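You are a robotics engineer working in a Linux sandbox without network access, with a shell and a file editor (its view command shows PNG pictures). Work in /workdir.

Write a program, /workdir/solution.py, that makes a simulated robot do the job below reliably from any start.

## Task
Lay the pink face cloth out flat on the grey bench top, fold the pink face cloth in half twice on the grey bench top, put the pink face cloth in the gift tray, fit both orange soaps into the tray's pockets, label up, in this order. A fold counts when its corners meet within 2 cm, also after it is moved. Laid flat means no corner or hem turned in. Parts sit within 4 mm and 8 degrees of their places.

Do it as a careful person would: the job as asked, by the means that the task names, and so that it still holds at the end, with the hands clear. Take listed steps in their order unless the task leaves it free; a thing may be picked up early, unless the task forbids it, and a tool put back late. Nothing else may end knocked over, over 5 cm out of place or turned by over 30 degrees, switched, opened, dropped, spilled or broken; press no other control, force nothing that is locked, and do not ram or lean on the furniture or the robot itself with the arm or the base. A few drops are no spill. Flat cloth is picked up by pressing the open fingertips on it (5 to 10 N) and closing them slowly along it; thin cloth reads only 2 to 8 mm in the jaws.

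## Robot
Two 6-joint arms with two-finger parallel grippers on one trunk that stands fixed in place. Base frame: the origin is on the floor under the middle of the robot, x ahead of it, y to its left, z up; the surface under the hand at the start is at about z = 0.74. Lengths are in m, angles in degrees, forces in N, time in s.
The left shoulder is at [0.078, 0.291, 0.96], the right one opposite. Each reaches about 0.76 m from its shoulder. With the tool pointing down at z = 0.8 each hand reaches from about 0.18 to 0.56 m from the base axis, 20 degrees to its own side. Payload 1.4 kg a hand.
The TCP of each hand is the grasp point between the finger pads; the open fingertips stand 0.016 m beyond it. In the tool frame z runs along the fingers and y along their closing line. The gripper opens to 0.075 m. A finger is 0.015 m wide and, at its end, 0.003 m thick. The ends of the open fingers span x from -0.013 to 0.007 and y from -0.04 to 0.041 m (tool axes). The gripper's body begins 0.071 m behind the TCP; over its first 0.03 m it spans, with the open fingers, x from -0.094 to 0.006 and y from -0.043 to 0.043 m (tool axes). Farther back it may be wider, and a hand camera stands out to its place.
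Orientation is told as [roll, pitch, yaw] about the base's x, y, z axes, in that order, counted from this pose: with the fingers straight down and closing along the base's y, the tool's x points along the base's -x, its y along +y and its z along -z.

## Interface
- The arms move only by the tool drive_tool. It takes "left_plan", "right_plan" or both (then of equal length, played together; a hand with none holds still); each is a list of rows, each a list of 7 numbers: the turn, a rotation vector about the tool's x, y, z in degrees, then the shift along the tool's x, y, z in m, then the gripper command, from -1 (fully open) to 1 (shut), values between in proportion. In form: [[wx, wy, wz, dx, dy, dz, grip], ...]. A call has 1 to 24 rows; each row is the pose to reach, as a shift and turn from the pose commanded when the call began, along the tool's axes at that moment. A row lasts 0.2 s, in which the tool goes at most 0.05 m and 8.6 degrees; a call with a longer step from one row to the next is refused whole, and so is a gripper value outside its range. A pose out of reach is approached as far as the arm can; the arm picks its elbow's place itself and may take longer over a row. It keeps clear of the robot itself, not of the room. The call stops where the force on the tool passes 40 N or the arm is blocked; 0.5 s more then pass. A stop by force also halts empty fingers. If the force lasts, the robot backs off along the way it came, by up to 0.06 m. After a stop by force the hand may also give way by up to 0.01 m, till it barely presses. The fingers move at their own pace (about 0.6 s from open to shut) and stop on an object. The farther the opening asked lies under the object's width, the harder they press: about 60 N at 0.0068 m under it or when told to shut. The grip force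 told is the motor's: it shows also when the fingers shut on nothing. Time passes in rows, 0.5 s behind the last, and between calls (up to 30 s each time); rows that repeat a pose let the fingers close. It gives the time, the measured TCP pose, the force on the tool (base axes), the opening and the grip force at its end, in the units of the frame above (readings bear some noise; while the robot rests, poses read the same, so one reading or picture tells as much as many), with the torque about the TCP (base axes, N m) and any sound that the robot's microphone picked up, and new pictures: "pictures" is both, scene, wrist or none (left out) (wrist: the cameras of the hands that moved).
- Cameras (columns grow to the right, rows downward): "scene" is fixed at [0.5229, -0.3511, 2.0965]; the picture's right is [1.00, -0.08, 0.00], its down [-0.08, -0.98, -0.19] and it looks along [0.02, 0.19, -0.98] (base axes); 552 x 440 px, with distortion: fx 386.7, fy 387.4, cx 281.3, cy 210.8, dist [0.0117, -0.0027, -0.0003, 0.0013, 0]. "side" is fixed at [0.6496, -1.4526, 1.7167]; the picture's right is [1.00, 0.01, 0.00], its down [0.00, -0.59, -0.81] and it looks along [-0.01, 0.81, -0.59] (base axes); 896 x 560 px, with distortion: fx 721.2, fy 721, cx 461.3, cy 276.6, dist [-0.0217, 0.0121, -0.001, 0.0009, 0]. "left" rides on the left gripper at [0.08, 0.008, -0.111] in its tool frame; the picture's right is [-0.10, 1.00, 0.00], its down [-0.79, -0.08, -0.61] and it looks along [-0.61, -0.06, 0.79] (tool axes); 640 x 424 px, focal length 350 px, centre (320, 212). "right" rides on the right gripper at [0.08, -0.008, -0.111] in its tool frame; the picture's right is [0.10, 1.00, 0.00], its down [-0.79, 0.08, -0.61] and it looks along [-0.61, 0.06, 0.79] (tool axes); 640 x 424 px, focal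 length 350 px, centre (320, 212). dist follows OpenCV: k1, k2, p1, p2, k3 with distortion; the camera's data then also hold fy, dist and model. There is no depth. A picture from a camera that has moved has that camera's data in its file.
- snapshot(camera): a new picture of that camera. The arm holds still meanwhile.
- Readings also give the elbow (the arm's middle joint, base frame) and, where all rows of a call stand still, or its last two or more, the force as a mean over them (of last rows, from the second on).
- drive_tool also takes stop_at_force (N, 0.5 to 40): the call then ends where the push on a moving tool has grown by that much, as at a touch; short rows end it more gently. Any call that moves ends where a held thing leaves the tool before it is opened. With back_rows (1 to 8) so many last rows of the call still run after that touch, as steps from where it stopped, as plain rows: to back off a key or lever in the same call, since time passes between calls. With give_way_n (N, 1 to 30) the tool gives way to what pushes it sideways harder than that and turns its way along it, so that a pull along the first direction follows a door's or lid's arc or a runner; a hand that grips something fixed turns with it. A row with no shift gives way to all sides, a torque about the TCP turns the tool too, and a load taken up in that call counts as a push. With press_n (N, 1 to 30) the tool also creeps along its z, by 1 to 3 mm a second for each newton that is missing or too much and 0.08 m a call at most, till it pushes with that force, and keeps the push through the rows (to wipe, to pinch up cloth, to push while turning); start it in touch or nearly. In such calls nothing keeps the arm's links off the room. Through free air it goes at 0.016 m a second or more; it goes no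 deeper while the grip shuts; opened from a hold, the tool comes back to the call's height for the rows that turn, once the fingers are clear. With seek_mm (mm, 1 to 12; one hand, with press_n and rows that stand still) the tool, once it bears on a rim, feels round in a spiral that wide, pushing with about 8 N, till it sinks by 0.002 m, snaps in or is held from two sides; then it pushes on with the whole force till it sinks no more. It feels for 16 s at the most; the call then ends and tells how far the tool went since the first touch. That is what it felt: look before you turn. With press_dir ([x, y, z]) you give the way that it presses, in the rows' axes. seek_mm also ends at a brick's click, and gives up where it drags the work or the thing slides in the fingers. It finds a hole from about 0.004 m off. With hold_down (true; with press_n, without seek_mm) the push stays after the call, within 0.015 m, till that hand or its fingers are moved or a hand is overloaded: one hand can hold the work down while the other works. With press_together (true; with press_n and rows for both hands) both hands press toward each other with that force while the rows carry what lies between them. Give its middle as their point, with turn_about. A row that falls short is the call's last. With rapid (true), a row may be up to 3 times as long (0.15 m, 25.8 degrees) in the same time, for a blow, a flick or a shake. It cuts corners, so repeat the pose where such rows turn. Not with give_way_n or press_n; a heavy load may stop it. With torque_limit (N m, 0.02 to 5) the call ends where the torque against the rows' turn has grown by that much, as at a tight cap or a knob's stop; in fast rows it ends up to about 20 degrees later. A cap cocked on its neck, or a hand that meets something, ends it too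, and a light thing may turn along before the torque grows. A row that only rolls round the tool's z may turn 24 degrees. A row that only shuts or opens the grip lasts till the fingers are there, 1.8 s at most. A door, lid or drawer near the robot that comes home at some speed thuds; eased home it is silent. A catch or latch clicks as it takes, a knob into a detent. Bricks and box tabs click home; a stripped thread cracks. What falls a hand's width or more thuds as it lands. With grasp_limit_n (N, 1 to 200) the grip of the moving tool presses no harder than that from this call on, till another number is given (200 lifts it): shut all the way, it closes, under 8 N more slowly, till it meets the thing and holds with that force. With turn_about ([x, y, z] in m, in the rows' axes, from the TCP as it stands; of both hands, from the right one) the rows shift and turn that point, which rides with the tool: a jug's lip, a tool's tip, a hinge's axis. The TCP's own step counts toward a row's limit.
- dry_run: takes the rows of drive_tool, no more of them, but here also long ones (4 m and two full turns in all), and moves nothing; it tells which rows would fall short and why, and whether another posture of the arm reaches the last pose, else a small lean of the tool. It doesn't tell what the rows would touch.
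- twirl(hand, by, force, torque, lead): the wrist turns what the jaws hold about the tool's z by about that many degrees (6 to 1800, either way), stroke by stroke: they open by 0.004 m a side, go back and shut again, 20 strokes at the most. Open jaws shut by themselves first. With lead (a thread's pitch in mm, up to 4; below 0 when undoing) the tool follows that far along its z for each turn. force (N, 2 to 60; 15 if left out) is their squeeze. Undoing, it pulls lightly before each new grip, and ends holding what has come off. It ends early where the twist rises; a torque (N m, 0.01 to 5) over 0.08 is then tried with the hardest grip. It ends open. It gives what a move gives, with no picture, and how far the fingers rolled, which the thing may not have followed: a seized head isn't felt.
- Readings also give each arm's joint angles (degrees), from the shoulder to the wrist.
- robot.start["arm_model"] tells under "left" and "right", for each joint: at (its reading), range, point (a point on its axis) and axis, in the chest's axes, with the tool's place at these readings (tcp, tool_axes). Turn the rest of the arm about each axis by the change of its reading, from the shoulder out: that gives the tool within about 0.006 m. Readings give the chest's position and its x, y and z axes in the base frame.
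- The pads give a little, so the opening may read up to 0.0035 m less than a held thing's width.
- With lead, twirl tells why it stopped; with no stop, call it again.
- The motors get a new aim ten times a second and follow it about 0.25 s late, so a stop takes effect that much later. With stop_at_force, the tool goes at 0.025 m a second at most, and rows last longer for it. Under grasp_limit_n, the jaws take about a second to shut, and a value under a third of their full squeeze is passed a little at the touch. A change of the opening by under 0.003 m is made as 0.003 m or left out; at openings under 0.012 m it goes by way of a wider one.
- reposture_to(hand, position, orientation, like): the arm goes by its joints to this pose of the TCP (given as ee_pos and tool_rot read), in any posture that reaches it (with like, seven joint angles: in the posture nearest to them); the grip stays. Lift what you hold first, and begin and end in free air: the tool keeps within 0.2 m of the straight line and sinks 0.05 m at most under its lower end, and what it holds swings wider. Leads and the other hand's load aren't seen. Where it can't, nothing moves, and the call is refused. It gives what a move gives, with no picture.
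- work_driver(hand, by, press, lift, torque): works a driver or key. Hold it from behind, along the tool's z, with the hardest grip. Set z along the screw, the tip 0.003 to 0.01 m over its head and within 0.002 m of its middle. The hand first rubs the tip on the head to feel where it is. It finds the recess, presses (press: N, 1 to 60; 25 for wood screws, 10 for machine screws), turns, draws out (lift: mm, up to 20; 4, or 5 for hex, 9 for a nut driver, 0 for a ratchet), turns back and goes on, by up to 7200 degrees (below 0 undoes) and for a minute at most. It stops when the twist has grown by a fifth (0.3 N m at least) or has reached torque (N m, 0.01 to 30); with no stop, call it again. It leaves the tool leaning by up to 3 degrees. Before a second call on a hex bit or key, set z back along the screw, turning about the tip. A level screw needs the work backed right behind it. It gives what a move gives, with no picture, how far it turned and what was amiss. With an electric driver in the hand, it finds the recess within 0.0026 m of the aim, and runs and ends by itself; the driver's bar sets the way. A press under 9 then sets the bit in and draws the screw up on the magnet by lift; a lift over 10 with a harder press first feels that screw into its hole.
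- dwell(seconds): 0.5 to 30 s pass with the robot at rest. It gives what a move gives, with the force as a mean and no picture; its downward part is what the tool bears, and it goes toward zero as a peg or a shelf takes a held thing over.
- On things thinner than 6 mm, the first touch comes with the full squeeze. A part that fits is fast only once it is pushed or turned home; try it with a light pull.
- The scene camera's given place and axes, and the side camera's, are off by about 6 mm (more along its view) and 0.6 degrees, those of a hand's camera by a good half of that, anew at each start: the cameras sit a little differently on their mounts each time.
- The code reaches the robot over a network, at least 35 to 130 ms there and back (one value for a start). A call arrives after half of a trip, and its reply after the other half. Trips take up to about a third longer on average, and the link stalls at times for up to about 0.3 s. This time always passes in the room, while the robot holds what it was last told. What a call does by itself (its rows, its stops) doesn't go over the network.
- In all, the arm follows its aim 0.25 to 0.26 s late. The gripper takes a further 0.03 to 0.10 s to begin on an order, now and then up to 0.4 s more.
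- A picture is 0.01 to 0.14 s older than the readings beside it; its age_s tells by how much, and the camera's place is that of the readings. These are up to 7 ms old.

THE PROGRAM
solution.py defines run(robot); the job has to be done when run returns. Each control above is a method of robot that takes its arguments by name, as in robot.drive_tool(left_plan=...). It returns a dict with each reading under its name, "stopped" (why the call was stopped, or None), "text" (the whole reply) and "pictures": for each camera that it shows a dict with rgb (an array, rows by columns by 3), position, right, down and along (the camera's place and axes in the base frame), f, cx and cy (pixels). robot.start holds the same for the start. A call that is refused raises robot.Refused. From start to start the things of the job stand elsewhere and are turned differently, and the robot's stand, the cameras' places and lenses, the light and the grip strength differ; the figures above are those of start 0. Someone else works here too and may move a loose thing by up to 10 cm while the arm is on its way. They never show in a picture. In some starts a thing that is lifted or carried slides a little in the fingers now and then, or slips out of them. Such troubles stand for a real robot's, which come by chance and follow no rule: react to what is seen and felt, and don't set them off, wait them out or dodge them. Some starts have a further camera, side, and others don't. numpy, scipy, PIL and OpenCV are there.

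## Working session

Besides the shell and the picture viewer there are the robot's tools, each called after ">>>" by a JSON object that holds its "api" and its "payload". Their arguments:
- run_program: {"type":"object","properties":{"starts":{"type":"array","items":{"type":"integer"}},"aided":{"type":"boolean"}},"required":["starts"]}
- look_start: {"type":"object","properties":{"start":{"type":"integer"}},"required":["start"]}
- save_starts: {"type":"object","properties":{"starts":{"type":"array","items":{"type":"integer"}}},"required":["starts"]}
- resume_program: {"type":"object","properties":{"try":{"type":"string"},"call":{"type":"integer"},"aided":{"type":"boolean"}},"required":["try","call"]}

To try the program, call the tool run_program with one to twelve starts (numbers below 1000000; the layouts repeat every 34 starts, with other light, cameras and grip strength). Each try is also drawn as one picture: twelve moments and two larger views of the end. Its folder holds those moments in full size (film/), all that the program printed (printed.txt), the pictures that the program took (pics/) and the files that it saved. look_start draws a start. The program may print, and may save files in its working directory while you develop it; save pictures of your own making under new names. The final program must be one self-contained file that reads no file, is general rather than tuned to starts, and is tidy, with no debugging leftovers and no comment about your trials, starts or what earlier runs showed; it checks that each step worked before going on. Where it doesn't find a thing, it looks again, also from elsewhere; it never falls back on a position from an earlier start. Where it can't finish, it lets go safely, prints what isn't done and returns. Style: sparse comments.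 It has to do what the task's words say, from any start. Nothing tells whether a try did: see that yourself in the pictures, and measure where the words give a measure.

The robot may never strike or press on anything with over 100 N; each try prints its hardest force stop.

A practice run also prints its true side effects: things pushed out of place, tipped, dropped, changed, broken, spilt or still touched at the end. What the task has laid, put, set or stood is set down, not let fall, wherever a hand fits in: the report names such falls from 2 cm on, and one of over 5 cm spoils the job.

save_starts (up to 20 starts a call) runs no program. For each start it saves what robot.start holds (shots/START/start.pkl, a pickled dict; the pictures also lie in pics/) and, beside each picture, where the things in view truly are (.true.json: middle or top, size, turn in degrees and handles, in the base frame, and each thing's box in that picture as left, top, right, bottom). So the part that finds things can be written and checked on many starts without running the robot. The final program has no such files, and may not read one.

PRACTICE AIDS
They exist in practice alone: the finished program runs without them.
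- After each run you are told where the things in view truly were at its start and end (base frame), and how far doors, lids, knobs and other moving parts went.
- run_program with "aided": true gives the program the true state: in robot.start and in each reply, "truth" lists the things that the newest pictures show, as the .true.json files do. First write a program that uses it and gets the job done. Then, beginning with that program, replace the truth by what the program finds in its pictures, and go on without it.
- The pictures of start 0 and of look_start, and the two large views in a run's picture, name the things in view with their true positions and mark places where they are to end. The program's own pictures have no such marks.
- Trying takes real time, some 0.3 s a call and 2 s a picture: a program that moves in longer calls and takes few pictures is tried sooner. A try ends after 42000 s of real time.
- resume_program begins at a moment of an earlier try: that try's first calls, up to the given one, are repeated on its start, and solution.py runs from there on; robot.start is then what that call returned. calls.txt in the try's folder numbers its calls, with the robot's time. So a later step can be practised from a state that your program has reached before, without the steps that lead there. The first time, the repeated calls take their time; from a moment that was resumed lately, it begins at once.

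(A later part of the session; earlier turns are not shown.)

```bash
cd /workdir && wc -l src/*.py && cat src/e_cloth.py
```

```text
   204 src/a_base.py
   268 src/b_vision.py
   256 src/c_rig.py
   197 src/d_things.py
   771 src/e_cloth.py
   200 src/f_soap.py
    17 src/g_run.py
    21 src/x10.py
     6 src/x11.py
    38 src/x12.py
    30 src/x13.py
    16 src/x14.py
    34 src/x15.py
    30 src/x16.py
     7 src/x17.py
    14 src/x18.py
    35 src/x19.py
    50 src/x20.py
    33 src/x21.py
    39 src/x22.py
    55 src/x23.py
    22 src/x24.py
    54 src/x25.py
    67 src/x26.py
    56 src/x27.py
    20 src/x28.py
    20 src/x29.py
   105 src/x30.py
     7 src/x31.py
    10 src/x32.py
     8 src/x33.py
    63 src/x34.py
    46 src/x35.py
    15 src/x36.py
     6 src/x37.py
    14 src/x38.py
    32 src/x39.py
    49 src/x40.py
    39 src/x41.py
    63 src/x42.py
    46 src/x43.py
     3 src/x43d.py
    25 src/x44.py
    19 src/x45.py
    11 src/x46.py
    28 src/x47.py
    20 src/x48.py
    21 src/x9.py
   110 src/z_dev.py
  3300 total

# ---------------------------------------------------------------- the cloth

# The height of the cloth's silhouette by its layers; 3 stands for a heap.
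EDGE = {1: 0.003, 2: 0.013, 3: 0.009, 4: 0.02}
BED_LEVEL = TRAY[2] + BED[2]
# The packet hangs by its open corner, so it is drawn down along its diagonal: (to the spine, to its left, up).
DESCENT = ((0.055, 0.075, 0.18), (0.055, 0.075, 0.13), (0.045, 0.06, 0.1), (0.028, 0.032, 0.069),
           (0.01, 0.01, 0.046), (0, 0, 0.032), (0, 0, 0.026))
DRAW = 0.0


class Spot:
    """A pinch at `at`, steered by the outline's point `mark`.

    At an edge, one finger pins the cloth there while the other sweeps the edge `inward` against it;
    the hand leans as it closes, so that the sweeping finger stays `step` below the pinning one.
    """

    def __init__(self, at, mark, R, inward=None, step=0.0, trim=0.0):
        self.at, self.mark, self.R, self.inward, self.step, self.trim = at, mark, R, inward, step, trim

    def pads(self, pose, width):
        """The ends of the pinning and of the sweeping finger."""
        p, R = pose
        half = width / 2 * R[:, 1] * np.sign(R[:2, 1] @ self.inward)
        return tips(p, R) + half, tips(p, R) - half

    def stop(self, width, height, rock=0.0):
        """The fingertips' middle at an opening, with the lower one at a height, and the orientation."""
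        if self.inward is None:
            return self.at, height, width, self.R
        lean = self.trim + math.asin(min((self.step + rock) / max(width, 0.016), 0.64))
        R = turn_of(-lean * np.r_[left_of(self.inward), 0]) @ self.R
        back = width / 2 * R[:2, 1] * np.sign(R[:2, 1] @ self.inward)
        return self.at - back, height + width / 2 * abs(R[2, 1]), width, R


def pair_of_grasps(places, options, room):
    """The cheapest orientations for both hands that keep them apart: (cost, orientations), or None."""
    left, right = (options[h][:50] for h in HANDS)
    for cost, *turns in sorted(((a[0] + b[0], a[1], b[1]) for a in left for b in right), key=lambda p: p[0]):
        if gap_between(*[(over(places[h], 0, R), R) for h, R in zip(HANDS, turns)]) > room:
            return cost, dict(zip(HANDS, turns))
    return None


def swing_of(point, centre, to):
    """How far the cloth turns, like a trailer, when it is dragged by a point, and how much it may buckle."""
    angle = wrap(bearing(centre - point) - bearing(point - to))
    left = math.atan(math.tan(math.radians(angle / 2)) * math.exp(-norm(to - point) / 0.25))
    return 2 * math.degrees(left) - angle, max(abs(angle) - 65, 0)


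def landing(tray, turn, off):
    """Where a pinch, `off` the packet's middle, ends on the tray's bed, and the way to the packet's spine."""
    trail = heading(bearing(tray[1][:, 0]) + turn)
    return points_of(tray, BED)[:2] + (off[0] - 0.006) * trail + (off[1] - 0.003) * left_of(trail), trail


def levelled(pose, pivot):
    """A pose that a hand camera saw, rid of the hand's own unknown lean about a point."""
    Q = turn_of(np.cross(pose[1][:, 2], UP))
    return pivot + Q @ (pose[0] - pivot), Q @ pose[1]


class Cloth:
    def __init__(self, rig):
        self.rig = rig
        self.shift = {h: np.zeros(2) for h in HANDS}
        # How much too high each hand reads its height: roughly, and on top of that at the last exact pinch.
        self.lift, self.floor = dict.fromkeys(HANDS, 0.0), dict.fromkeys(HANDS, 0.0)
        self.sighted = set()
        self.tried, self.doubled = [], []
        self.tray = None
        self.near = np.array([0.31, 0.15])
        self.ahead = np.array([1.0, 0.0])
        self.spine = left_of(self.ahead)

    def place(self, x, y):
        """A point of the work area, counted from the middle of its near side."""
        return self.near + x * self.ahead + y * left_of(self.ahead)

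    def look(self):
        """The cloth's outline, with the hands out of the way; also keeps the work area clear of the tray."""
        self.tray = self.rig.search(find_tray, 'the tray')
        outline = self.rig.search(find_cloth, 'the cloth')
        self.near[1] = np.clip(points_of(self.tray, CUBE * TRAY)[:, 1].max() + 0.2, 0.15, 0.26)
        dev_outline(outline)  #DEV
        return outline

    def sight(self, hand, points, mark, radius=0.035, search=0.04, z=0.003):
        """Update where this hand finds what an outline shows; returns the change, or None."""
        change = match_outline(self.rig.hand_view(hand), points + self.shift[hand], mark + self.shift[hand],
                               radius, search if hand in self.sighted else 0.07, z + self.lift[hand])
        log('  sight', hand, None if change is None else (change * 1000).round(), (self.shift[hand] * 1000).round(), DBG.pop('match', ''))  #DEV
        if change is not None:
            self.shift[hand] = self.shift[hand] + change
            self.sighted.add(hand)
            for other in set(HANDS) - self.sighted:
                self.shift[other] = 0.7 * self.shift[hand]
        return change

    def paths(self, ways, turns=None):
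        """Poses that take the fingertips through stops (xy, height, opening, orientation), the wrists leaning apart."""
        paths = {h: [] for h in ways}
        for stops in zip(*ways.values()):
            axis = np.r_[left_of(unit(stops[0][0] - stops[-1][0])), 0]
            for tilt in np.radians(np.arange(0, 25, 2)):
                poses = [leaning(h, stop[0] + self.shift[h], stop[1] + self.lift[h],
                                 turn_of(SIGN[h] * tilt * axis) @ (stop[3] if len(stop) > 3 else turns[h]))
                         for h, stop in zip(ways, stops)]
                if len(poses) < 2 or gap_between(*poses) > 0.028:
                    break
            for hand, pose, stop in zip(ways, poses, stops):
                paths[hand].append((*pose, stop[2] if len(stop) > 2 else None))
        return paths

    def hover(self, shape, spots, width, layers, radius=0.035, level=0.0):
        """Bring the open fingers over the spots as the hands' own cameras see them."""
        rig, height = self.rig, level + 0.014 + 0.005 * layers

        def above(z):
            return self.paths({h: [s.stop(width, z)] for h, s in spots.items()})

        high = {h: path[0][:2] for h, path in above(height + 0.055).items()}
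        if not rig.travel(high, width, then=above(height + 0.022), hold=1, pictures='wrist'):
            return False
        for look in range(3):
            changes = [self.sight(h, shape, s.mark, radius, z=EDGE[layers]) for h, s in spots.items()]
            if any(c is None for c in changes):
                self.shift, self.sighted = {h: np.zeros(2) for h in HANDS}, set()
                return False
            if look and max(map(norm, changes)) < 0.008:
                break
            if not rig.move(above(height), step=0.012, hold=1, check=True):
                return False
            rig.settle(list(spots), 0.003, 2)
            rig.stay(list(spots), pictures='wrist')
        return True

    def gauge(self, hand, shape, spot, layers):
        """Note the point of the cloth on which the inner finger has come down; returns how far it is off."""
        p, R = self.rig.pose(hand)
        pad = spot.pads((p, R), self.rig.width(hand))[0]
        level = pad[2] + min(0.007 * R[2, 0], -0.013 * R[2, 0]) - BENCH - self.lift[hand]
        self.floor[hand] = level - 0.0015 * layers
        change = self.sight(hand, shape, spot.mark, 0.022, 0.02, level + EDGE[layers] - EDGE[1])
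        if change is not None and layers > 1:
            # The finger's dent bends the edges ahead, so only the nearest one is trusted.
            self.shift[hand] = self.shift[hand] - change + (change @ spot.inward) * spot.inward
        off, spot.at = pad[:2] - self.shift[hand] - spot.at, pad[:2] - self.shift[hand]
        if layers == 4: dev_state('pressed', self.spine, left_of(self.spine))  #DEV
        log(f'  gauge {hand[0]} in={off @ spot.inward * 1000:.1f} side={off @ left_of(spot.inward) * 1000:.1f} level={level * 1000:.1f}')  #DEV
        return off

    def is_level(self, hands, width):
        """Learn at what height the fingertips meet the bench; True if that is about where they were meant to."""
        errors = {}
        for hand in hands:
            p, R = self.rig.pose(hand)
            errors[hand] = tips(p, R)[2] - width / 2 * abs(R[2, 1]) - BENCH - self.lift[hand] - 0.0025
            self.lift[hand] = np.clip(self.lift[hand] + errors[hand], -0.02, 0.025)
            log('  level' if abs(errors[hand]) < 0.007 else 'NOTE level', hand, round(1000 * errors[hand], 1), round(1000 * self.lift[hand], 1))  #DEV
        return max(map(abs, errors.values())) < 0.007

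    def pinch(self, shape, spots, width, layers=1, exact=False, push=6.0, level=0.0):
        """Pinch the cloth at the spots; False if it is not there or not caught."""
        rig = self.rig

        def close(hands, widths, lift=0.0, rock=0.0, **options):
            paths = self.paths({h: [s.stop(w, level + lift + 0.001, rock) for w in widths] for h, s in spots.items()})
            return rig.move({h: paths[h] for h in hands}, **options)

        def touch(start, rock, **options):
            close(spots, [width], start, rock, step=0.008)
            close(spots, [width], 0.0, rock, push=4.0, hold=2, **options)
            dev_show(rig, list(spots), 'touch')  #DEV

        def heights(finger):
            return {h: s.pads(rig.pose(h), width)[finger][2] for h, s in spots.items()}

        for tries in range(3):
            if not self.hover(shape, spots, width, layers):
                return False
            if layers == 3:
                break
            touch(0.003, 0.007 * exact)
            if tries == 2 or self.is_level(spots, width):
                break
            rig.rise(spots, 0.06)
        if exact:
            bench, clear = heights(1), 0.01 + 0.005 * layers
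            for tries in range(3):
                shifts, wanted = dict(self.shift), {h: s.at for h, s in spots.items()}
                close(spots, [width], clear, -0.005, step=0.012)
                touch(0.003 * layers, -0.005, pictures='wrist')
                cloth = heights(0)
                offs = {h: self.gauge(h, shape, s, layers) for h, s in spots.items()}
                if tries == 2 or all(abs(offs[h] @ s.inward) < 0.005 and norm(offs[h]) < 0.01 for h, s in spots.items()):
                    break
                log('NOTE again')  #DEV
                close(spots, [width], clear, -0.005, step=0.012)
                for hand, spot in spots.items():
                    spot.at, self.shift[hand] = wanted[hand], shifts[hand] - 0.8 * offs[hand]
            bias = 0.001 if layers < 4 else -0.003
            if layers == 4: bias = VAR.get('bias', bias)  #DEV
            for hand, spot in spots.items():
                spot.trim = np.clip(cloth[hand] - bench[hand] - spot.step - bias, -0.005, 0.005) / width
                log(f'  LEVEL {hand[0]} layers={layers} bench={(bench[hand] - BENCH) * 1000:.1f} step={(cloth[hand] - bench[hand]) * 1000:.1f} trim={math.degrees(spot.trim):.1f}')  #DEV
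        elif layers == 3 and not close(spots, [width], step=0.008):
            return False
        # Small changes of the opening get lost, so the last one is large.
        widths = [*np.linspace(width, 0.013, math.ceil((width - 0.013) / 0.0045) + 1), 0.0012 * exact]
        if not close(spots, widths, push=push, hold=3):
            close(spots, [0], push=push, hold=2)
        dev_show(rig, list(spots), 'pinch')  #DEV
        slack = [h for h in spots if rig.squeeze(h) < 5]
        if slack:
            close(slack, [0.008, 0], push=push, hold=3)
            dev_show(rig, slack, 'regrip')  #DEV
        return all(rig.width(h) > 0.001 for h in spots)

    def skim(self, shape, spots, layers, level=0.0):
        """Close the fingers ever lower over the spots, till they have caught the topmost layer."""
        rig, width, empty = self.rig, 0.044, list(spots)

        def go(*stops, **options):
            paths = self.paths({h: [s.stop(w, level + z) for w, z in stops] for h, s in spots.items()})
            return rig.move({h: paths[h] for h in empty}, step=0.008, **options)

        if not self.hover(shape, spots, width, layers, level=level + 0.008):
            return False
        for z in np.arange(0.007 * layers, -0.005, -0.003):
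            go((width, z + 0.015), (width, z), hold=1)
            go(*[(w, z) for w in (0.037, 0.031, 0.025, 0.019, 0.013, 0)], hold=3)
            log('  skim', round(1000 * z), [rig.width(h) for h in spots])  #DEV
            empty = [h for h in empty if rig.width(h) < 0.002]
            if not empty:
                return True
            go((0, z + 0.012))
        return False

    def carry(self, ways, turns=None, step=0.02, **options):
        """Take the fingertips through their stops; False if the cloth is lost on the way."""
        done = self.rig.move(self.paths(ways, turns), step=step, check=True, **options)
        dev_show(self.rig, list(ways), 'carry')  #DEV
        return done and all(self.rig.width(h) > 0.0008 for h in ways)

    def let_go(self):
        """Bring whatever is held down to the bench, open and lift off."""
        rig, width = self.rig, 0.045
        paths = {}
        for hand in HANDS:
            p, R = rig.arms[hand].goal
            if tips(p, R)[2] > BENCH + 0.045 and 0.0008 < rig.width(hand) < 0.025:
                paths[hand] = [(*leaning(hand, tips(p, R)[:2], 0.04, R), None)]
        if paths:
            rig.move(paths)
        poses = {h: rig.arms[h].goal for h in HANDS if rig.arms[h].width < 0.025}
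        if poses:
            rig.move({h: [(p + f * width / 2 * abs(R[2, 1]) * UP, R, f * width) for f in (0.3, 0.65, 1)]
                      for h, (p, R) in poses.items()}, hold=1)
        rig.rise(HANDS, 0.1)

    def attempt(self, step, *details):
        """Make a step, let go whatever comes of it, and look again."""
        if NOW[0] > VAR['cap']: raise TimeoutError  #DEV
        try:
            step(*details)
< truncated lines 322-565 >
...nd sees it, or None."""
        spans = []
        for hand in hands:
            out = left_of(way) * SIGN[hand]
            heights = self.lift[hand] + self.floor[hand] + np.array([0.001 + 0.004 * layers, 0.011 * layers])
            spans.append(span_of(self.rig.hand_view(hand), tips(*self.rig.pose(hand))[:2], way, out, heights))
        log('  SPAN', [s and round(1000 * s, 1) for s in spans], 0)  #DEV
        return None if None in spans else np.array(spans)

    def lay_on(self, shape, marks, ends, turns, way, layers, stages):
        """Bring held edges down on `ends` by sight, steeply so that nothing slides, and let them unroll.

        Each stage is (stops, search, trust, spans, gains). The cameras look along the hem and judge that
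        distance poorly, so it counts only by a share. The crease is steered to `spans` from the far edge.
        The gains are for its place, for its slant, and for taking back what earlier stages have pulled.
        """
        rig, start, side, ends, pulled = self.rig, dict(self.shift), left_of(way), dict(ends), 0.0

        def approach(*stops, **options):
            return self.carry({h: [(xy - x * way, self.floor[h] + z) for x, z in stops] for h, xy in ends.items()},
                              turns, 0.015, hold=1, **options)

        for stops, search, trust, wanted, gains in stages:
            if not approach(*stops):
                break
            if search < 0.03:
                rig.settle(list(ends), 0.002, 2)
            rig.stay(list(ends), pictures='wrist')
            before = dict(self.shift)
            for hand in ends:
                self.sight(hand, shape, marks[hand], 0.022, search, self.floor[hand] + EDGE[layers] + 0.001)
            seen = np.array([self.shift[h] - start[h] for h in ends])
            # Where the lower layer has swung round, the upper one unrolls aslant.
            swing = (seen[0] - seen[1]) @ way + 0.021 if len(seen) > 1 else 0.0
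            aside = trust * np.clip(seen.mean(0) @ side + 0.22 * swing, -0.025, 0.025)
            log('  ASIDE', round(1000 * swing), (seen @ side * 1000).round(), round(1000 * aside))  #DEV
            for hand, change in zip(ends, seen):
                self.shift[hand] = self.shift[hand] + (aside - change @ side) * side
            spans = self.spans(ends, way, layers) if wanted else None
            if spans is not None and abs(spans - wanted).max() < 0.025:
                lag, moved = spans - wanted, np.mean([self.shift[h] - before[h] for h in ends], 0) @ way
                pull = gains[0] * lag.mean() - moved - gains[2] * pulled
                slant, pulled = gains[1] * np.clip(lag[0] - lag[-1], -0.01, 0.01), pulled + pull
                ends = {h: xy + (pull + SIGN[h] * slant) * way - 0.3 * slant * side for h, xy in ends.items()}
            dev_track('lay', self, *VAR['uv'])  #DEV
        else:
            level = 0.003 + 0.005 * layers
            pins = {h: Spot(xy - 0.003 * way, None, tool(yaw_of(turns[h]), pitch_of(turns[h])), -way)
                    for h, xy in ends.items()}
            if approach((0.005, 0.018 + 0.008 * layers), (0, 0.004 + 0.008 * layers)):
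                dev_phase(self, 'low', layers)  #DEV
                self.carry({h: [(*s.stop(0.006, self.floor[h] + level)[:2], None, s.R)] for h, s in pins.items()},
                           None, 0.008, hold=1)
                dev_phase(self, 'pin', layers)  #DEV
                self.unroll(pins, level, 0.04 + 0.006 * layers, -0.3, 0.03 * (layers == 1))
        self.shift = start

    def first_fold(self, outline):
        """Lift the near hem till the rest has slid closer, then lay it on the far hem."""
        log('FOLD1')  #DEV
        quad, u, v = self.frame_of(outline)
        dev_order(quad); VAR['uv'] = u, v  #DEV
        spots = self.near_corners(outline)
        if not self.pinch(quad, spots, 0.048, exact=True):
            return
        slid, ends = quad - 0.115 * u, {}
        marks, turns = dict(zip(HANDS, slid[:1:-1])), {h: s.R for h, s in spots.items()}
        for hand, spot in spots.items():
            grip = spot.at - spot.mark
            short = grip @ u + 0.0052 + 0.0068 * SIGN[hand]
            # The upper layer is set off to the right, as the inner layers creep out in the second fold.
            ends[hand] = marks[hand] - short * u + (grip @ v - 0.018) * v
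            log('BITE', hand, round(1000 * grip @ u), round(1000 * grip @ v), self.rig.width(hand))  #DEV
        if self.carry({h: [(s.at + 0.003 * u, 0.03), (s.at - 0.04 * u, 0.145)] for h, s in spots.items()}, turns):
            self.lay_on(slid, marks, ends, turns, u, 1,
                        [([(0.101, 0.085), (0.091, 0.06)], 0.06, 0.4, None, None),
                         ([(0.062, 0.075), (0.04, 0.068)], 0.04, 0.9, (0.1307, 0.138), (1.3, 0.25, 0)),
                         ([(0.04, 0.068)], 0.03, 0.95, (0.1302, 0.136), (1.2, 0.25, 0)),
                         ([(0.022, 0.055), (0.015, 0.044)], 0.02, 0.95, (0.1252, 0.128), (0.6, 0.5, 0)),
                         ([(0.012, 0.04)], 0.02, 0.95, (0.1247, 0.127), (1.3, 0.25, 0.42))])

    def drift(self, quad, u, v, R):
        """How much farther ahead the left hand finds the first crease at its right end than at its left one."""
        ahead = []
        for corner, inward in ((quad[1], v), (quad[0], -v)):
            spot = Spot(corner + 0.04 * inward + 0.035 * u, corner + 0.035 * inward, R)
            if not self.hover(quad, {'left': spot}, 0.053, 4, 0.03):
                return 0.0
            ahead.append(self.shift['left'] @ u)
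        log('DRIFT', round(1000 * (ahead[0] - ahead[1]), 1))  #DEV
        return np.clip(ahead[0] - ahead[1], -0.012, 0.012)

    def second_fold(self, outline, least):
        """Lay the strip's left end on its right one, if the jaws hold a thickness of at `least` that."""
        log('FOLD2')  #DEV
        rig, hand, bite, inset = self.rig, 'left', 0.039, 0.05
        quad, u, v = self.frame_of(outline)
        VAR['uv'] = u, v  #DEV
        left, right = unit(quad[0] - quad[3]), unit(quad[1] - quad[2])
        edge, end = quad[3] + inset * left, quad[2] + inset * right
        turns = self.steady(hand, (edge, bearing(u), 0), (end + bite * v, bearing(u), 0), least=0)
        if not turns:
            return self.slide(quad, self.place(0.09, 0))
        spot = Spot(edge - bite * v, quad[3] + 0.5 * inset * left, turns[0], -v, 0.006)
        drift = self.drift(quad, u, v, turns[0])
        if not self.pinch(quad, {hand: spot}, bite + 0.014, 2, True, push=8.0):
            return
        # The hand keeps its distance from the first crease.
        crease = unit(quad[0] - quad[1])
        end = spot.at + ((end + edge - 2 * spot.at) @ v + 0.0025) * crease + (0.55 * drift + 0.002) * u
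        rise = [(spot.at + f * (end - spot.at), z) for f, z in ((0.3, 0.085), (0.45, 0.095))]
        if (self.carry({hand: [(spot.at - 0.004 * v, 0.025, None, spot.stop(0, 0)[3])]}) and rig.width(hand) > least
                and self.carry({hand: rise}, {hand: turns[0]}) and rig.width(hand) > least):
            self.lay_on(quad, {hand: quad[2]}, {hand: end}, {hand: turns[1]}, -v, 2,
                        [([(0.062, 0.096)], 0.06, 0.2, None, None),
                         ([(0.042, 0.088), (0.022, 0.07)], 0.04, 0.2, (0.1352,), (0.9, 0, 0)),
                         ([(0.011, 0.053)], 0.02, 0.2, (0.1312,), (1.0, 0, 0))])
        else:
            log('NOTE thin', rig.width(hand))  #DEV
            # The lower layer is slipping out: draw the end back taut and let it settle.
            self.carry({hand: [(spot.at + 0.008 * v, 0.04, None, turns[0])]})
            self.carry({hand: [(spot.at + 0.02 * v, 0.04, 0.04), (spot.at + 0.035 * v, 0.05, 0.06)]},
                       {hand: turns[0]}, 0.008)

    # Stowing

    def slide(self, quad, to):
        """Press the open fingers on the folded cloth and shift it as a whole."""
        log('SLIDE', quad.mean(0), to)  #DEV
        at = quad.mean(0)
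        for hand in sorted(HANDS, key=lambda h: norm(at - base_of(h)[:2])):
            yaw = bearing(at - base_of(hand)[:2])
            turns = self.steady(hand, (at, yaw, 0), (to, yaw, 0))
            if turns:
                break
        else:
            raise Failed('the folded cloth is out of reach')
        turn = {hand: turns[0]}
        if (self.hover(quad, {hand: Spot(at, at, turns[0])}, 0.056, 4, 0.07)
                and self.carry({hand: [(at, 0.012)]}, turn, 0.01)
                and self.carry({hand: [(at, 0.009)]}, turn, push=5.0, hold=1)):
            self.carry({hand: [(to, 0.009)]}, turn, 0.01, push=5.0, hold=1)

    def in_tray(self, points):
        return (points - self.tray[0][:2]) @ self.tray[1][:2, :2]

    def overhang(self, points):
        """How far the points reach beyond the tray's bed."""
        return abs(self.in_tray(points) - BED[:2]).max() - HALF_BED

    def stow_plan(self, at, inward, off):
        """How best to pinch the packet at a place and land it: (orientation, turn in the tray), or None."""
        hand, plans, yaw = 'right', [], bearing(inward) - 90
        poses = (at - 0.025 * inward, yaw, 8), (at, yaw, 40)
        for turn in (0, 90, 180, 270):
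            end, trail = landing(self.tray, turn, off)
            azimuth, final = bearing(end - base_of(hand)[:2]), bearing(trail) - 90
            if abs(wrap(final - azimuth)) < 100:
                both = self.steady(hand, *poses, (end, final, 35), (end + 0.06 * trail, final, 40),
                                   (end - 0.025 * trail, final, 10), least=-4)
                turns = both or self.steady(hand, *poses, least=-4)
                if turns:
                    pitch = pitch_of(turns[0])
                    plans.append((abs(pitch) + 50 * (not both) + 0.1 * abs(wrap(final - yaw)), tool(yaw, pitch), turn))
        log('  plans', [(round(c), round(pitch_of(R)), t) for c, R, t in plans])  #DEV
        return min(plans, key=lambda p: p[0])[1:] if plans else None

    def stow(self, outline, least):
        """Scoop the packet up beside its open corner and draw it down into the tray."""
        log('STOW')  #DEV
        rig, hand, bite = self.rig, 'right', 0.054
        quad, u, v = self.frame_of(outline, self.spine)
        at, axes = quad[1] + 0.02 * unit(quad[0] - quad[1]) + bite * u, np.array([u, v])
        plan = self.stow_plan(at, u, axes @ (at - quad.mean(0)))
        if not plan:
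            return self.slide(quad, self.place(0.06, -0.07))
        R, turn = plan
        spot = Spot(at, quad[1] + 0.02 * v, R, u, 0.012)

        def goal(tray):
            end, trail = landing(tray, turn, axes @ (spot.at - quad.mean(0)))
            return Spot(end, None, rz(math.radians(bearing(trail) - bearing(u))) @ R, trail, 0.008, spot.trim)

        def down(*stops, **options):
            return self.carry({hand: [(end.at + x * end.inward + y * left_of(end.inward),
                                       self.floor[hand] + BED_LEVEL + z, None,
                                       end.stop(0, 0, 0.004 * (z > 0.03))[3]) for x, y, z in stops]}, **options)

        # The tray is sighted by the hand that is to land the packet, while its view is still free.
        end = goal(self.tray)
        above = self.paths({hand: [((end.at + points_of(self.tray, BED)[:2]) / 2, 0.13)]}, {hand: end.R})
        rig.travel({hand: above[hand][0][:2]}, 0.06, hold=1, pictures='wrist')
        shift = np.r_[self.shift[hand], 0]
        seen = sight_tray(rig.hand_view(hand), (self.tray[0] + shift, self.tray[1]), 0.8)
        seen = seen and levelled(seen, tips(*rig.pose(hand)))
        log('  tray', None if seen is None else (seen[0] - self.tray[0] - shift) * 1000, DBG); DBG.clear()  #DEV
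        if not self.pinch(quad, {hand: spot}, bite + 0.018, 4, True, 8.0):
            return
        rig.stay([hand], pictures='wrist'); dev_state('held', u, v)  #DEV
        if rig.width(hand) < least:
            log('NOTE thin', rig.width(hand))  #DEV
            return self.unroll({hand: spot}, 0.013, bite + 0.012)
        end = goal(self.tray if seen is None else (seen[0] - np.r_[self.shift[hand], 0], seen[1]))
        if not (self.carry({hand: [(spot.at + x * u, z) for x, z in ((0.005, 0.045), (0.025, 0.095), (0.03, 0.18))]},
                           {hand: spot.stop(0, 0)[3]})
                and down(DESCENT[0], step=0.025, hold=1)):
            return
        now = find_tray(rig.fixed_view(), 0.5)
        log('  tray now', None if now is None else (now[0] - self.tray[0]) * 1000, DBG); DBG.clear()  #DEV
        if now is not None and norm(now[0] - self.tray[0]) > 0.03:
            anew = goal((now[0], now[1]))
            if norm(anew.at - end.at) > 0.025:
                log('NOTE tray moved', anew.at - end.at)  #DEV
                end = anew
                down(DESCENT[0], step=0.025, hold=1)
        if VAR.get('watch'): return VAR['watch'](self, down, end, bite)  #DEV
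        if down(*DESCENT[1:-2], step=0.012) and down(*DESCENT[-2:], step=0.01, hold=1):
            self.spine = end.inward
            rig.stay([hand], pictures='wrist'); dev_state('down', self.spine, left_of(self.spine))  #DEV
            self.unroll({hand: end}, 0.021 + BED_LEVEL, bite + 0.012, draw=DRAW)
            rig.stay([hand], pictures='wrist')  #DEV
            VAR['landed'] = end, self.tray if seen is None else (seen[0] - np.r_[self.shift[hand], 0], seen[1])  #DEV

    # The whole

    def fold(self, outline):
        """Fold the flat cloth twice."""
        outline = self.attempt(self.first_fold, outline)
        dev_state('fold1', *VAR['uv'])  #DEV
        for least in (0.0058, 0.0058, 0.0058, 0.003, 0.003):
            if not outline.is_folded(1, 0.5):
                break
            self.spine = left_of(self.frame_of(outline)[1])
            outline = self.attempt(self.second_fold, outline, least)
            dev_state('fold2', self.spine, left_of(self.spine))  #DEV
        return outline

    def put_in(self, outline):
        """Stow the packet as long as it lies folded on the bench."""
        for least in (0.007, 0.007, 0.007, 0.005, 0.005):
            if not outline.is_folded(0.5, 0.5) or self.touches_tray(outline):
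                break
            outline = self.attempt(self.stow, outline, least)
            dev_state('stow', self.spine, left_of(self.spine)); dev_tray(self, outline)  #DEV
        return outline

    def touches_tray(self, outline):
        return (abs(self.in_tray(outline.points)) < TRAY[:2] - 0.004).all(1).any()

    def finish(self):
        """Spread, fold and stow the cloth, beginning anew whenever it comes undone."""
        outline = self.look()
        for rounds in range(8):
            outline = self.spread(outline, rounds and outline.area < 0.56 * CLOTH ** 2)
            outline = self.put_in(self.fold(outline))
            if outline.is_folded(0.5, 0.5) and self.overhang(outline.points) < 0.012:
                return
        raise Failed('the cloth does not lie folded in the tray')
```

```bash
cd /workdir && cat src/g_run.py && cat mk.sh && cat src/x31.py src/x38.py src/x48.py && cat strip.py
```

```text
def run(robot):
    rig = Rig(robot)
    cloth, soaps = Cloth(rig), Soaps(rig)
    left = ['folding the cloth and putting it in the tray', 'fitting the soaps']
    try:
        for step in (cloth.finish, soaps.fill):
            step()
            left.pop(0)
    except (Failed, robot.Refused) as why:
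        print(f'Not done: {" and ".join(left)} ({why}).')
    try:
        cloth.let_go()
        rig.park()
    except (Failed, robot.Refused) as why:
        print(f'The hands could not be parked ({why}).')
#!/bin/sh
cd /workdir; cat src/a_base.py src/b_vision.py src/c_rig.py $(ls src/d_*.py 2>/dev/null) src/e_cloth.py $(ls src/f_*.py 2>/dev/null) src/z_dev.py keys.py "$@" > solution.py
real_run=run
def run(robot):
    dev_reply(robot.start); VAR['cap']=CAP
    try: real_run(robot)
    except Exception: log('  | EXC',traceback.format_exc()[-600:])
    log('END',NOW[0],dev_misfit())
CAP=420
real_run=run
def run(robot):
    dev_reply(robot.start); VAR['cap']=CAP
    Soaps.fill=lambda self:None
    put=Cloth.put_in
    def put_in(self, outline):
        if not outline.is_folded(0.5,0.5): return outline
        VAR['cap']=CAP+80; put(self, outline); raise TimeoutError
    Cloth.put_in=put_in
    try: real_run(robot)
    except TimeoutError: pass
    except Exception: log('  | EXC',traceback.format_exc()[-600:])
    log('END',NOW[0],dev_misfit())
CAP=240
def watch(self, down, end, bite):
    rig, w = self.rig, end.inward; self.spine = w
    bed = points_of(self.tray, BED)[:2]
    d = unit(np.array([0.4, 0.3]) - bed)
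    for dist in (0.24, 0.28, 0.32, 0.36, 0.4):
        try: goal = leaning('left', bed + dist * d, 0.1, tool(bearing(-d), 25))
        except Failed: continue
        if gap_between(goal, rig.arms['right'].goal) > 0.06 and rig.travel({'left': goal}, SPAN): break
    else: log('NOTE no view')
    B = np.array([w, left_of(w)])
    def shot(tag):
        rig.stay(HANDS, pictures='wrist'); dev_state(tag, w, left_of(w)); dev_show(rig, 'right', tag)
        c = TRUTH['pink face cloth']; true = level_pose(TRUTH['wooden gift tray']['centre'], 0.772, TRUTH['wooden gift tray']['yaw']); b = points_of(true, BED)
        log('HULL', tag, [(np.r_[B @ (np.array(p[:2]) - b[:2]), p[2] - 0.745] * 1000).round().astype(int).tolist() for p in c['corners']], 'tip', (B @ (tips(*rig.pose('right'))[:2] - b[:2]) * 1000).round())
    shot('d0')
    for k, stop in enumerate(DESCENT[1:-2]):
        down(stop, step=0.012); shot(f'd{k + 1}')
    down(*DESCENT[-2:], step=0.01, hold=1); shot('down')
    self.unroll({'right': end}, 0.021 + BED_LEVEL, bite + 0.012, draw=DRAW); shot('up')
VAR['watch'] = watch
import re
s=''.join(open(f'src/{n}.py').read() for n in ('a_base','b_vision','c_rig','d_things','e_cloth','f_soap','g_run'))
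s='\n'.join(l for l in s.split('\n') if '#DEV' not in l)
s=re.sub(r'\n+(# -{20})',r'\n\n\n\1',s); s=re.sub(r'\n{4,}','\n\n\n',s).rstrip()+'\n'
assert not re.search(r'\b(VAR|DBG|log\(|dev_|NOW|TRUTH)',s.replace('np.log(','')),re.findall(r'.*\b(?:VAR|DBG|log\(|dev_|NOW|TRUTH).*',s)
open('solution.py','w').write(s); compile(s,'solution.py','exec'); print(len(s.split('\n')),'lines')
```

```bash
cd /workdir && ls -lt --time-style=full-iso | head -12 && diff v/e_cloth_072.py src/e_cloth.py
```

```text
total 668
-rw-r--r--   1 agent agent   1654 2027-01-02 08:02:43.426574988 +0000 k1.py
-rw-r--r--   1 agent agent    716 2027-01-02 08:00:44.824879230 +0000 mw.py
drwxr-xr-x 439 agent agent  20480 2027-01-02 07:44:04.336842663 +0000 runs
-rw-r--r--   1 agent agent  17698 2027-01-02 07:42:46.131754522 +0000 log.txt
-rw-r--r--   1 agent agent   1730 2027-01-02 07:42:46.131754522 +0000 shots.json
-rw-r--r--   1 agent agent 105482 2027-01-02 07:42:40.995275428 +0000 solution.py
drwxr-xr-x   2 agent agent   4096 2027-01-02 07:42:40.981065109 +0000 src
-rw-r--r--   1 agent agent   2941 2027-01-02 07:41:42.903798721 +0000 cy4.py
-rw-r--r--   1 agent agent   1051 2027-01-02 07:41:09.856836286 +0000 cy3.py
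drwxr-xr-x   3 agent agent   4096 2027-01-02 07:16:10.216781475 +0000 v
-rw-r--r--   1 agent agent   2068 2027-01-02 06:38:34.768699041 +0000 j1.py
8,10c8,10
< DESCENT = ((0.047, 0.075, 0.18), (0.047, 0.075, 0.13), (0.037, 0.06, 0.1), (0.018, 0.03, 0.069),
<            (0, 0.006, 0.046), (-0.01, -0.006, 0.033), (-0.005, -0.003, 0.022))
< DRAW = 0.012
---
> DESCENT = ((0.055, 0.075, 0.18), (0.055, 0.075, 0.13), (0.045, 0.06, 0.1), (0.028, 0.032, 0.069),
>            (0.01, 0.01, 0.046), (0, 0, 0.032), (0, 0, 0.026))
> DRAW = 0.0
58c58
<     return points_of(tray, BED)[:2] + (off[0] - DRAW - 0.002) * trail + (off[1] + 0.003) * left_of(trail), trail
---
>     return points_of(tray, BED)[:2] + (off[0] - 0.006) * trail + (off[1] - 0.003) * left_of(trail), trail
152a153
>         if layers == 4: dev_state('pressed', self.spine, left_of(self.spine))  #DEV
582c583
<             short = grip @ u + 0.0035 + 0.004 * SIGN[hand]
---
>             short = grip @ u + 0.0052 + 0.0068 * SIGN[hand]
584c585
<             ends[hand] = marks[hand] - short * u + (grip @ v - 0.015) * v
---
>             ends[hand] = marks[hand] - short * u + (grip @ v - 0.018) * v
589,592c590,593
<                          ([(0.062, 0.075), (0.04, 0.068)], 0.04, 0.9, (0.1285, 0.1385), (1.3, 0.25, 0)),
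<                          ([(0.04, 0.068)], 0.03, 0.95, (0.128, 0.1365), (1.2, 0.25, 0)),
<                          ([(0.022, 0.055), (0.015, 0.044)], 0.02, 0.95, (0.123, 0.1285), (0.6, 0.5, 0)),
<                          ([(0.012, 0.04)], 0.02, 0.95, (0.1225, 0.1275), (1.3, 0.25, 0.42))])
---
>                          ([(0.062, 0.075), (0.04, 0.068)], 0.04, 0.9, (0.1307, 0.138), (1.3, 0.25, 0)),
>                          ([(0.04, 0.068)], 0.03, 0.95, (0.1302, 0.136), (1.2, 0.25, 0)),
>                          ([(0.022, 0.055), (0.015, 0.044)], 0.02, 0.95, (0.1252, 0.128), (0.6, 0.5, 0)),
>                          ([(0.012, 0.04)], 0.02, 0.95, (0.1247, 0.127), (1.3, 0.25, 0.42))])
622c623
<         end = spot.at + ((end + edge - 2 * spot.at) @ v + 0.004) * crease + (0.55 * drift + 0.001) * u
---
>         end = spot.at + ((end + edge - 2 * spot.at) @ v + 0.0025) * crease + (0.55 * drift + 0.002) * u
628,629c629,630
<                          ([(0.042, 0.088), (0.022, 0.07)], 0.04, 0.2, (0.136,), (0.9, 0, 0)),
<                          ([(0.011, 0.053)], 0.02, 0.2, (0.132,), (1.0, 0, 0))])
---
>                          ([(0.042, 0.088), (0.022, 0.07)], 0.04, 0.2, (0.1352,), (0.9, 0, 0)),
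>                          ([(0.011, 0.053)], 0.02, 0.2, (0.1312,), (1.0, 0, 0))])
727a729
>         if VAR.get('watch'): return VAR['watch'](self, down, end, bite)  #DEV
731c733
<             self.unroll({hand: end}, 0.013 + BED_LEVEL, bite + 0.012, draw=DRAW)
---
>             self.unroll({hand: end}, 0.021 + BED_LEVEL, bite + 0.012, draw=DRAW)
```

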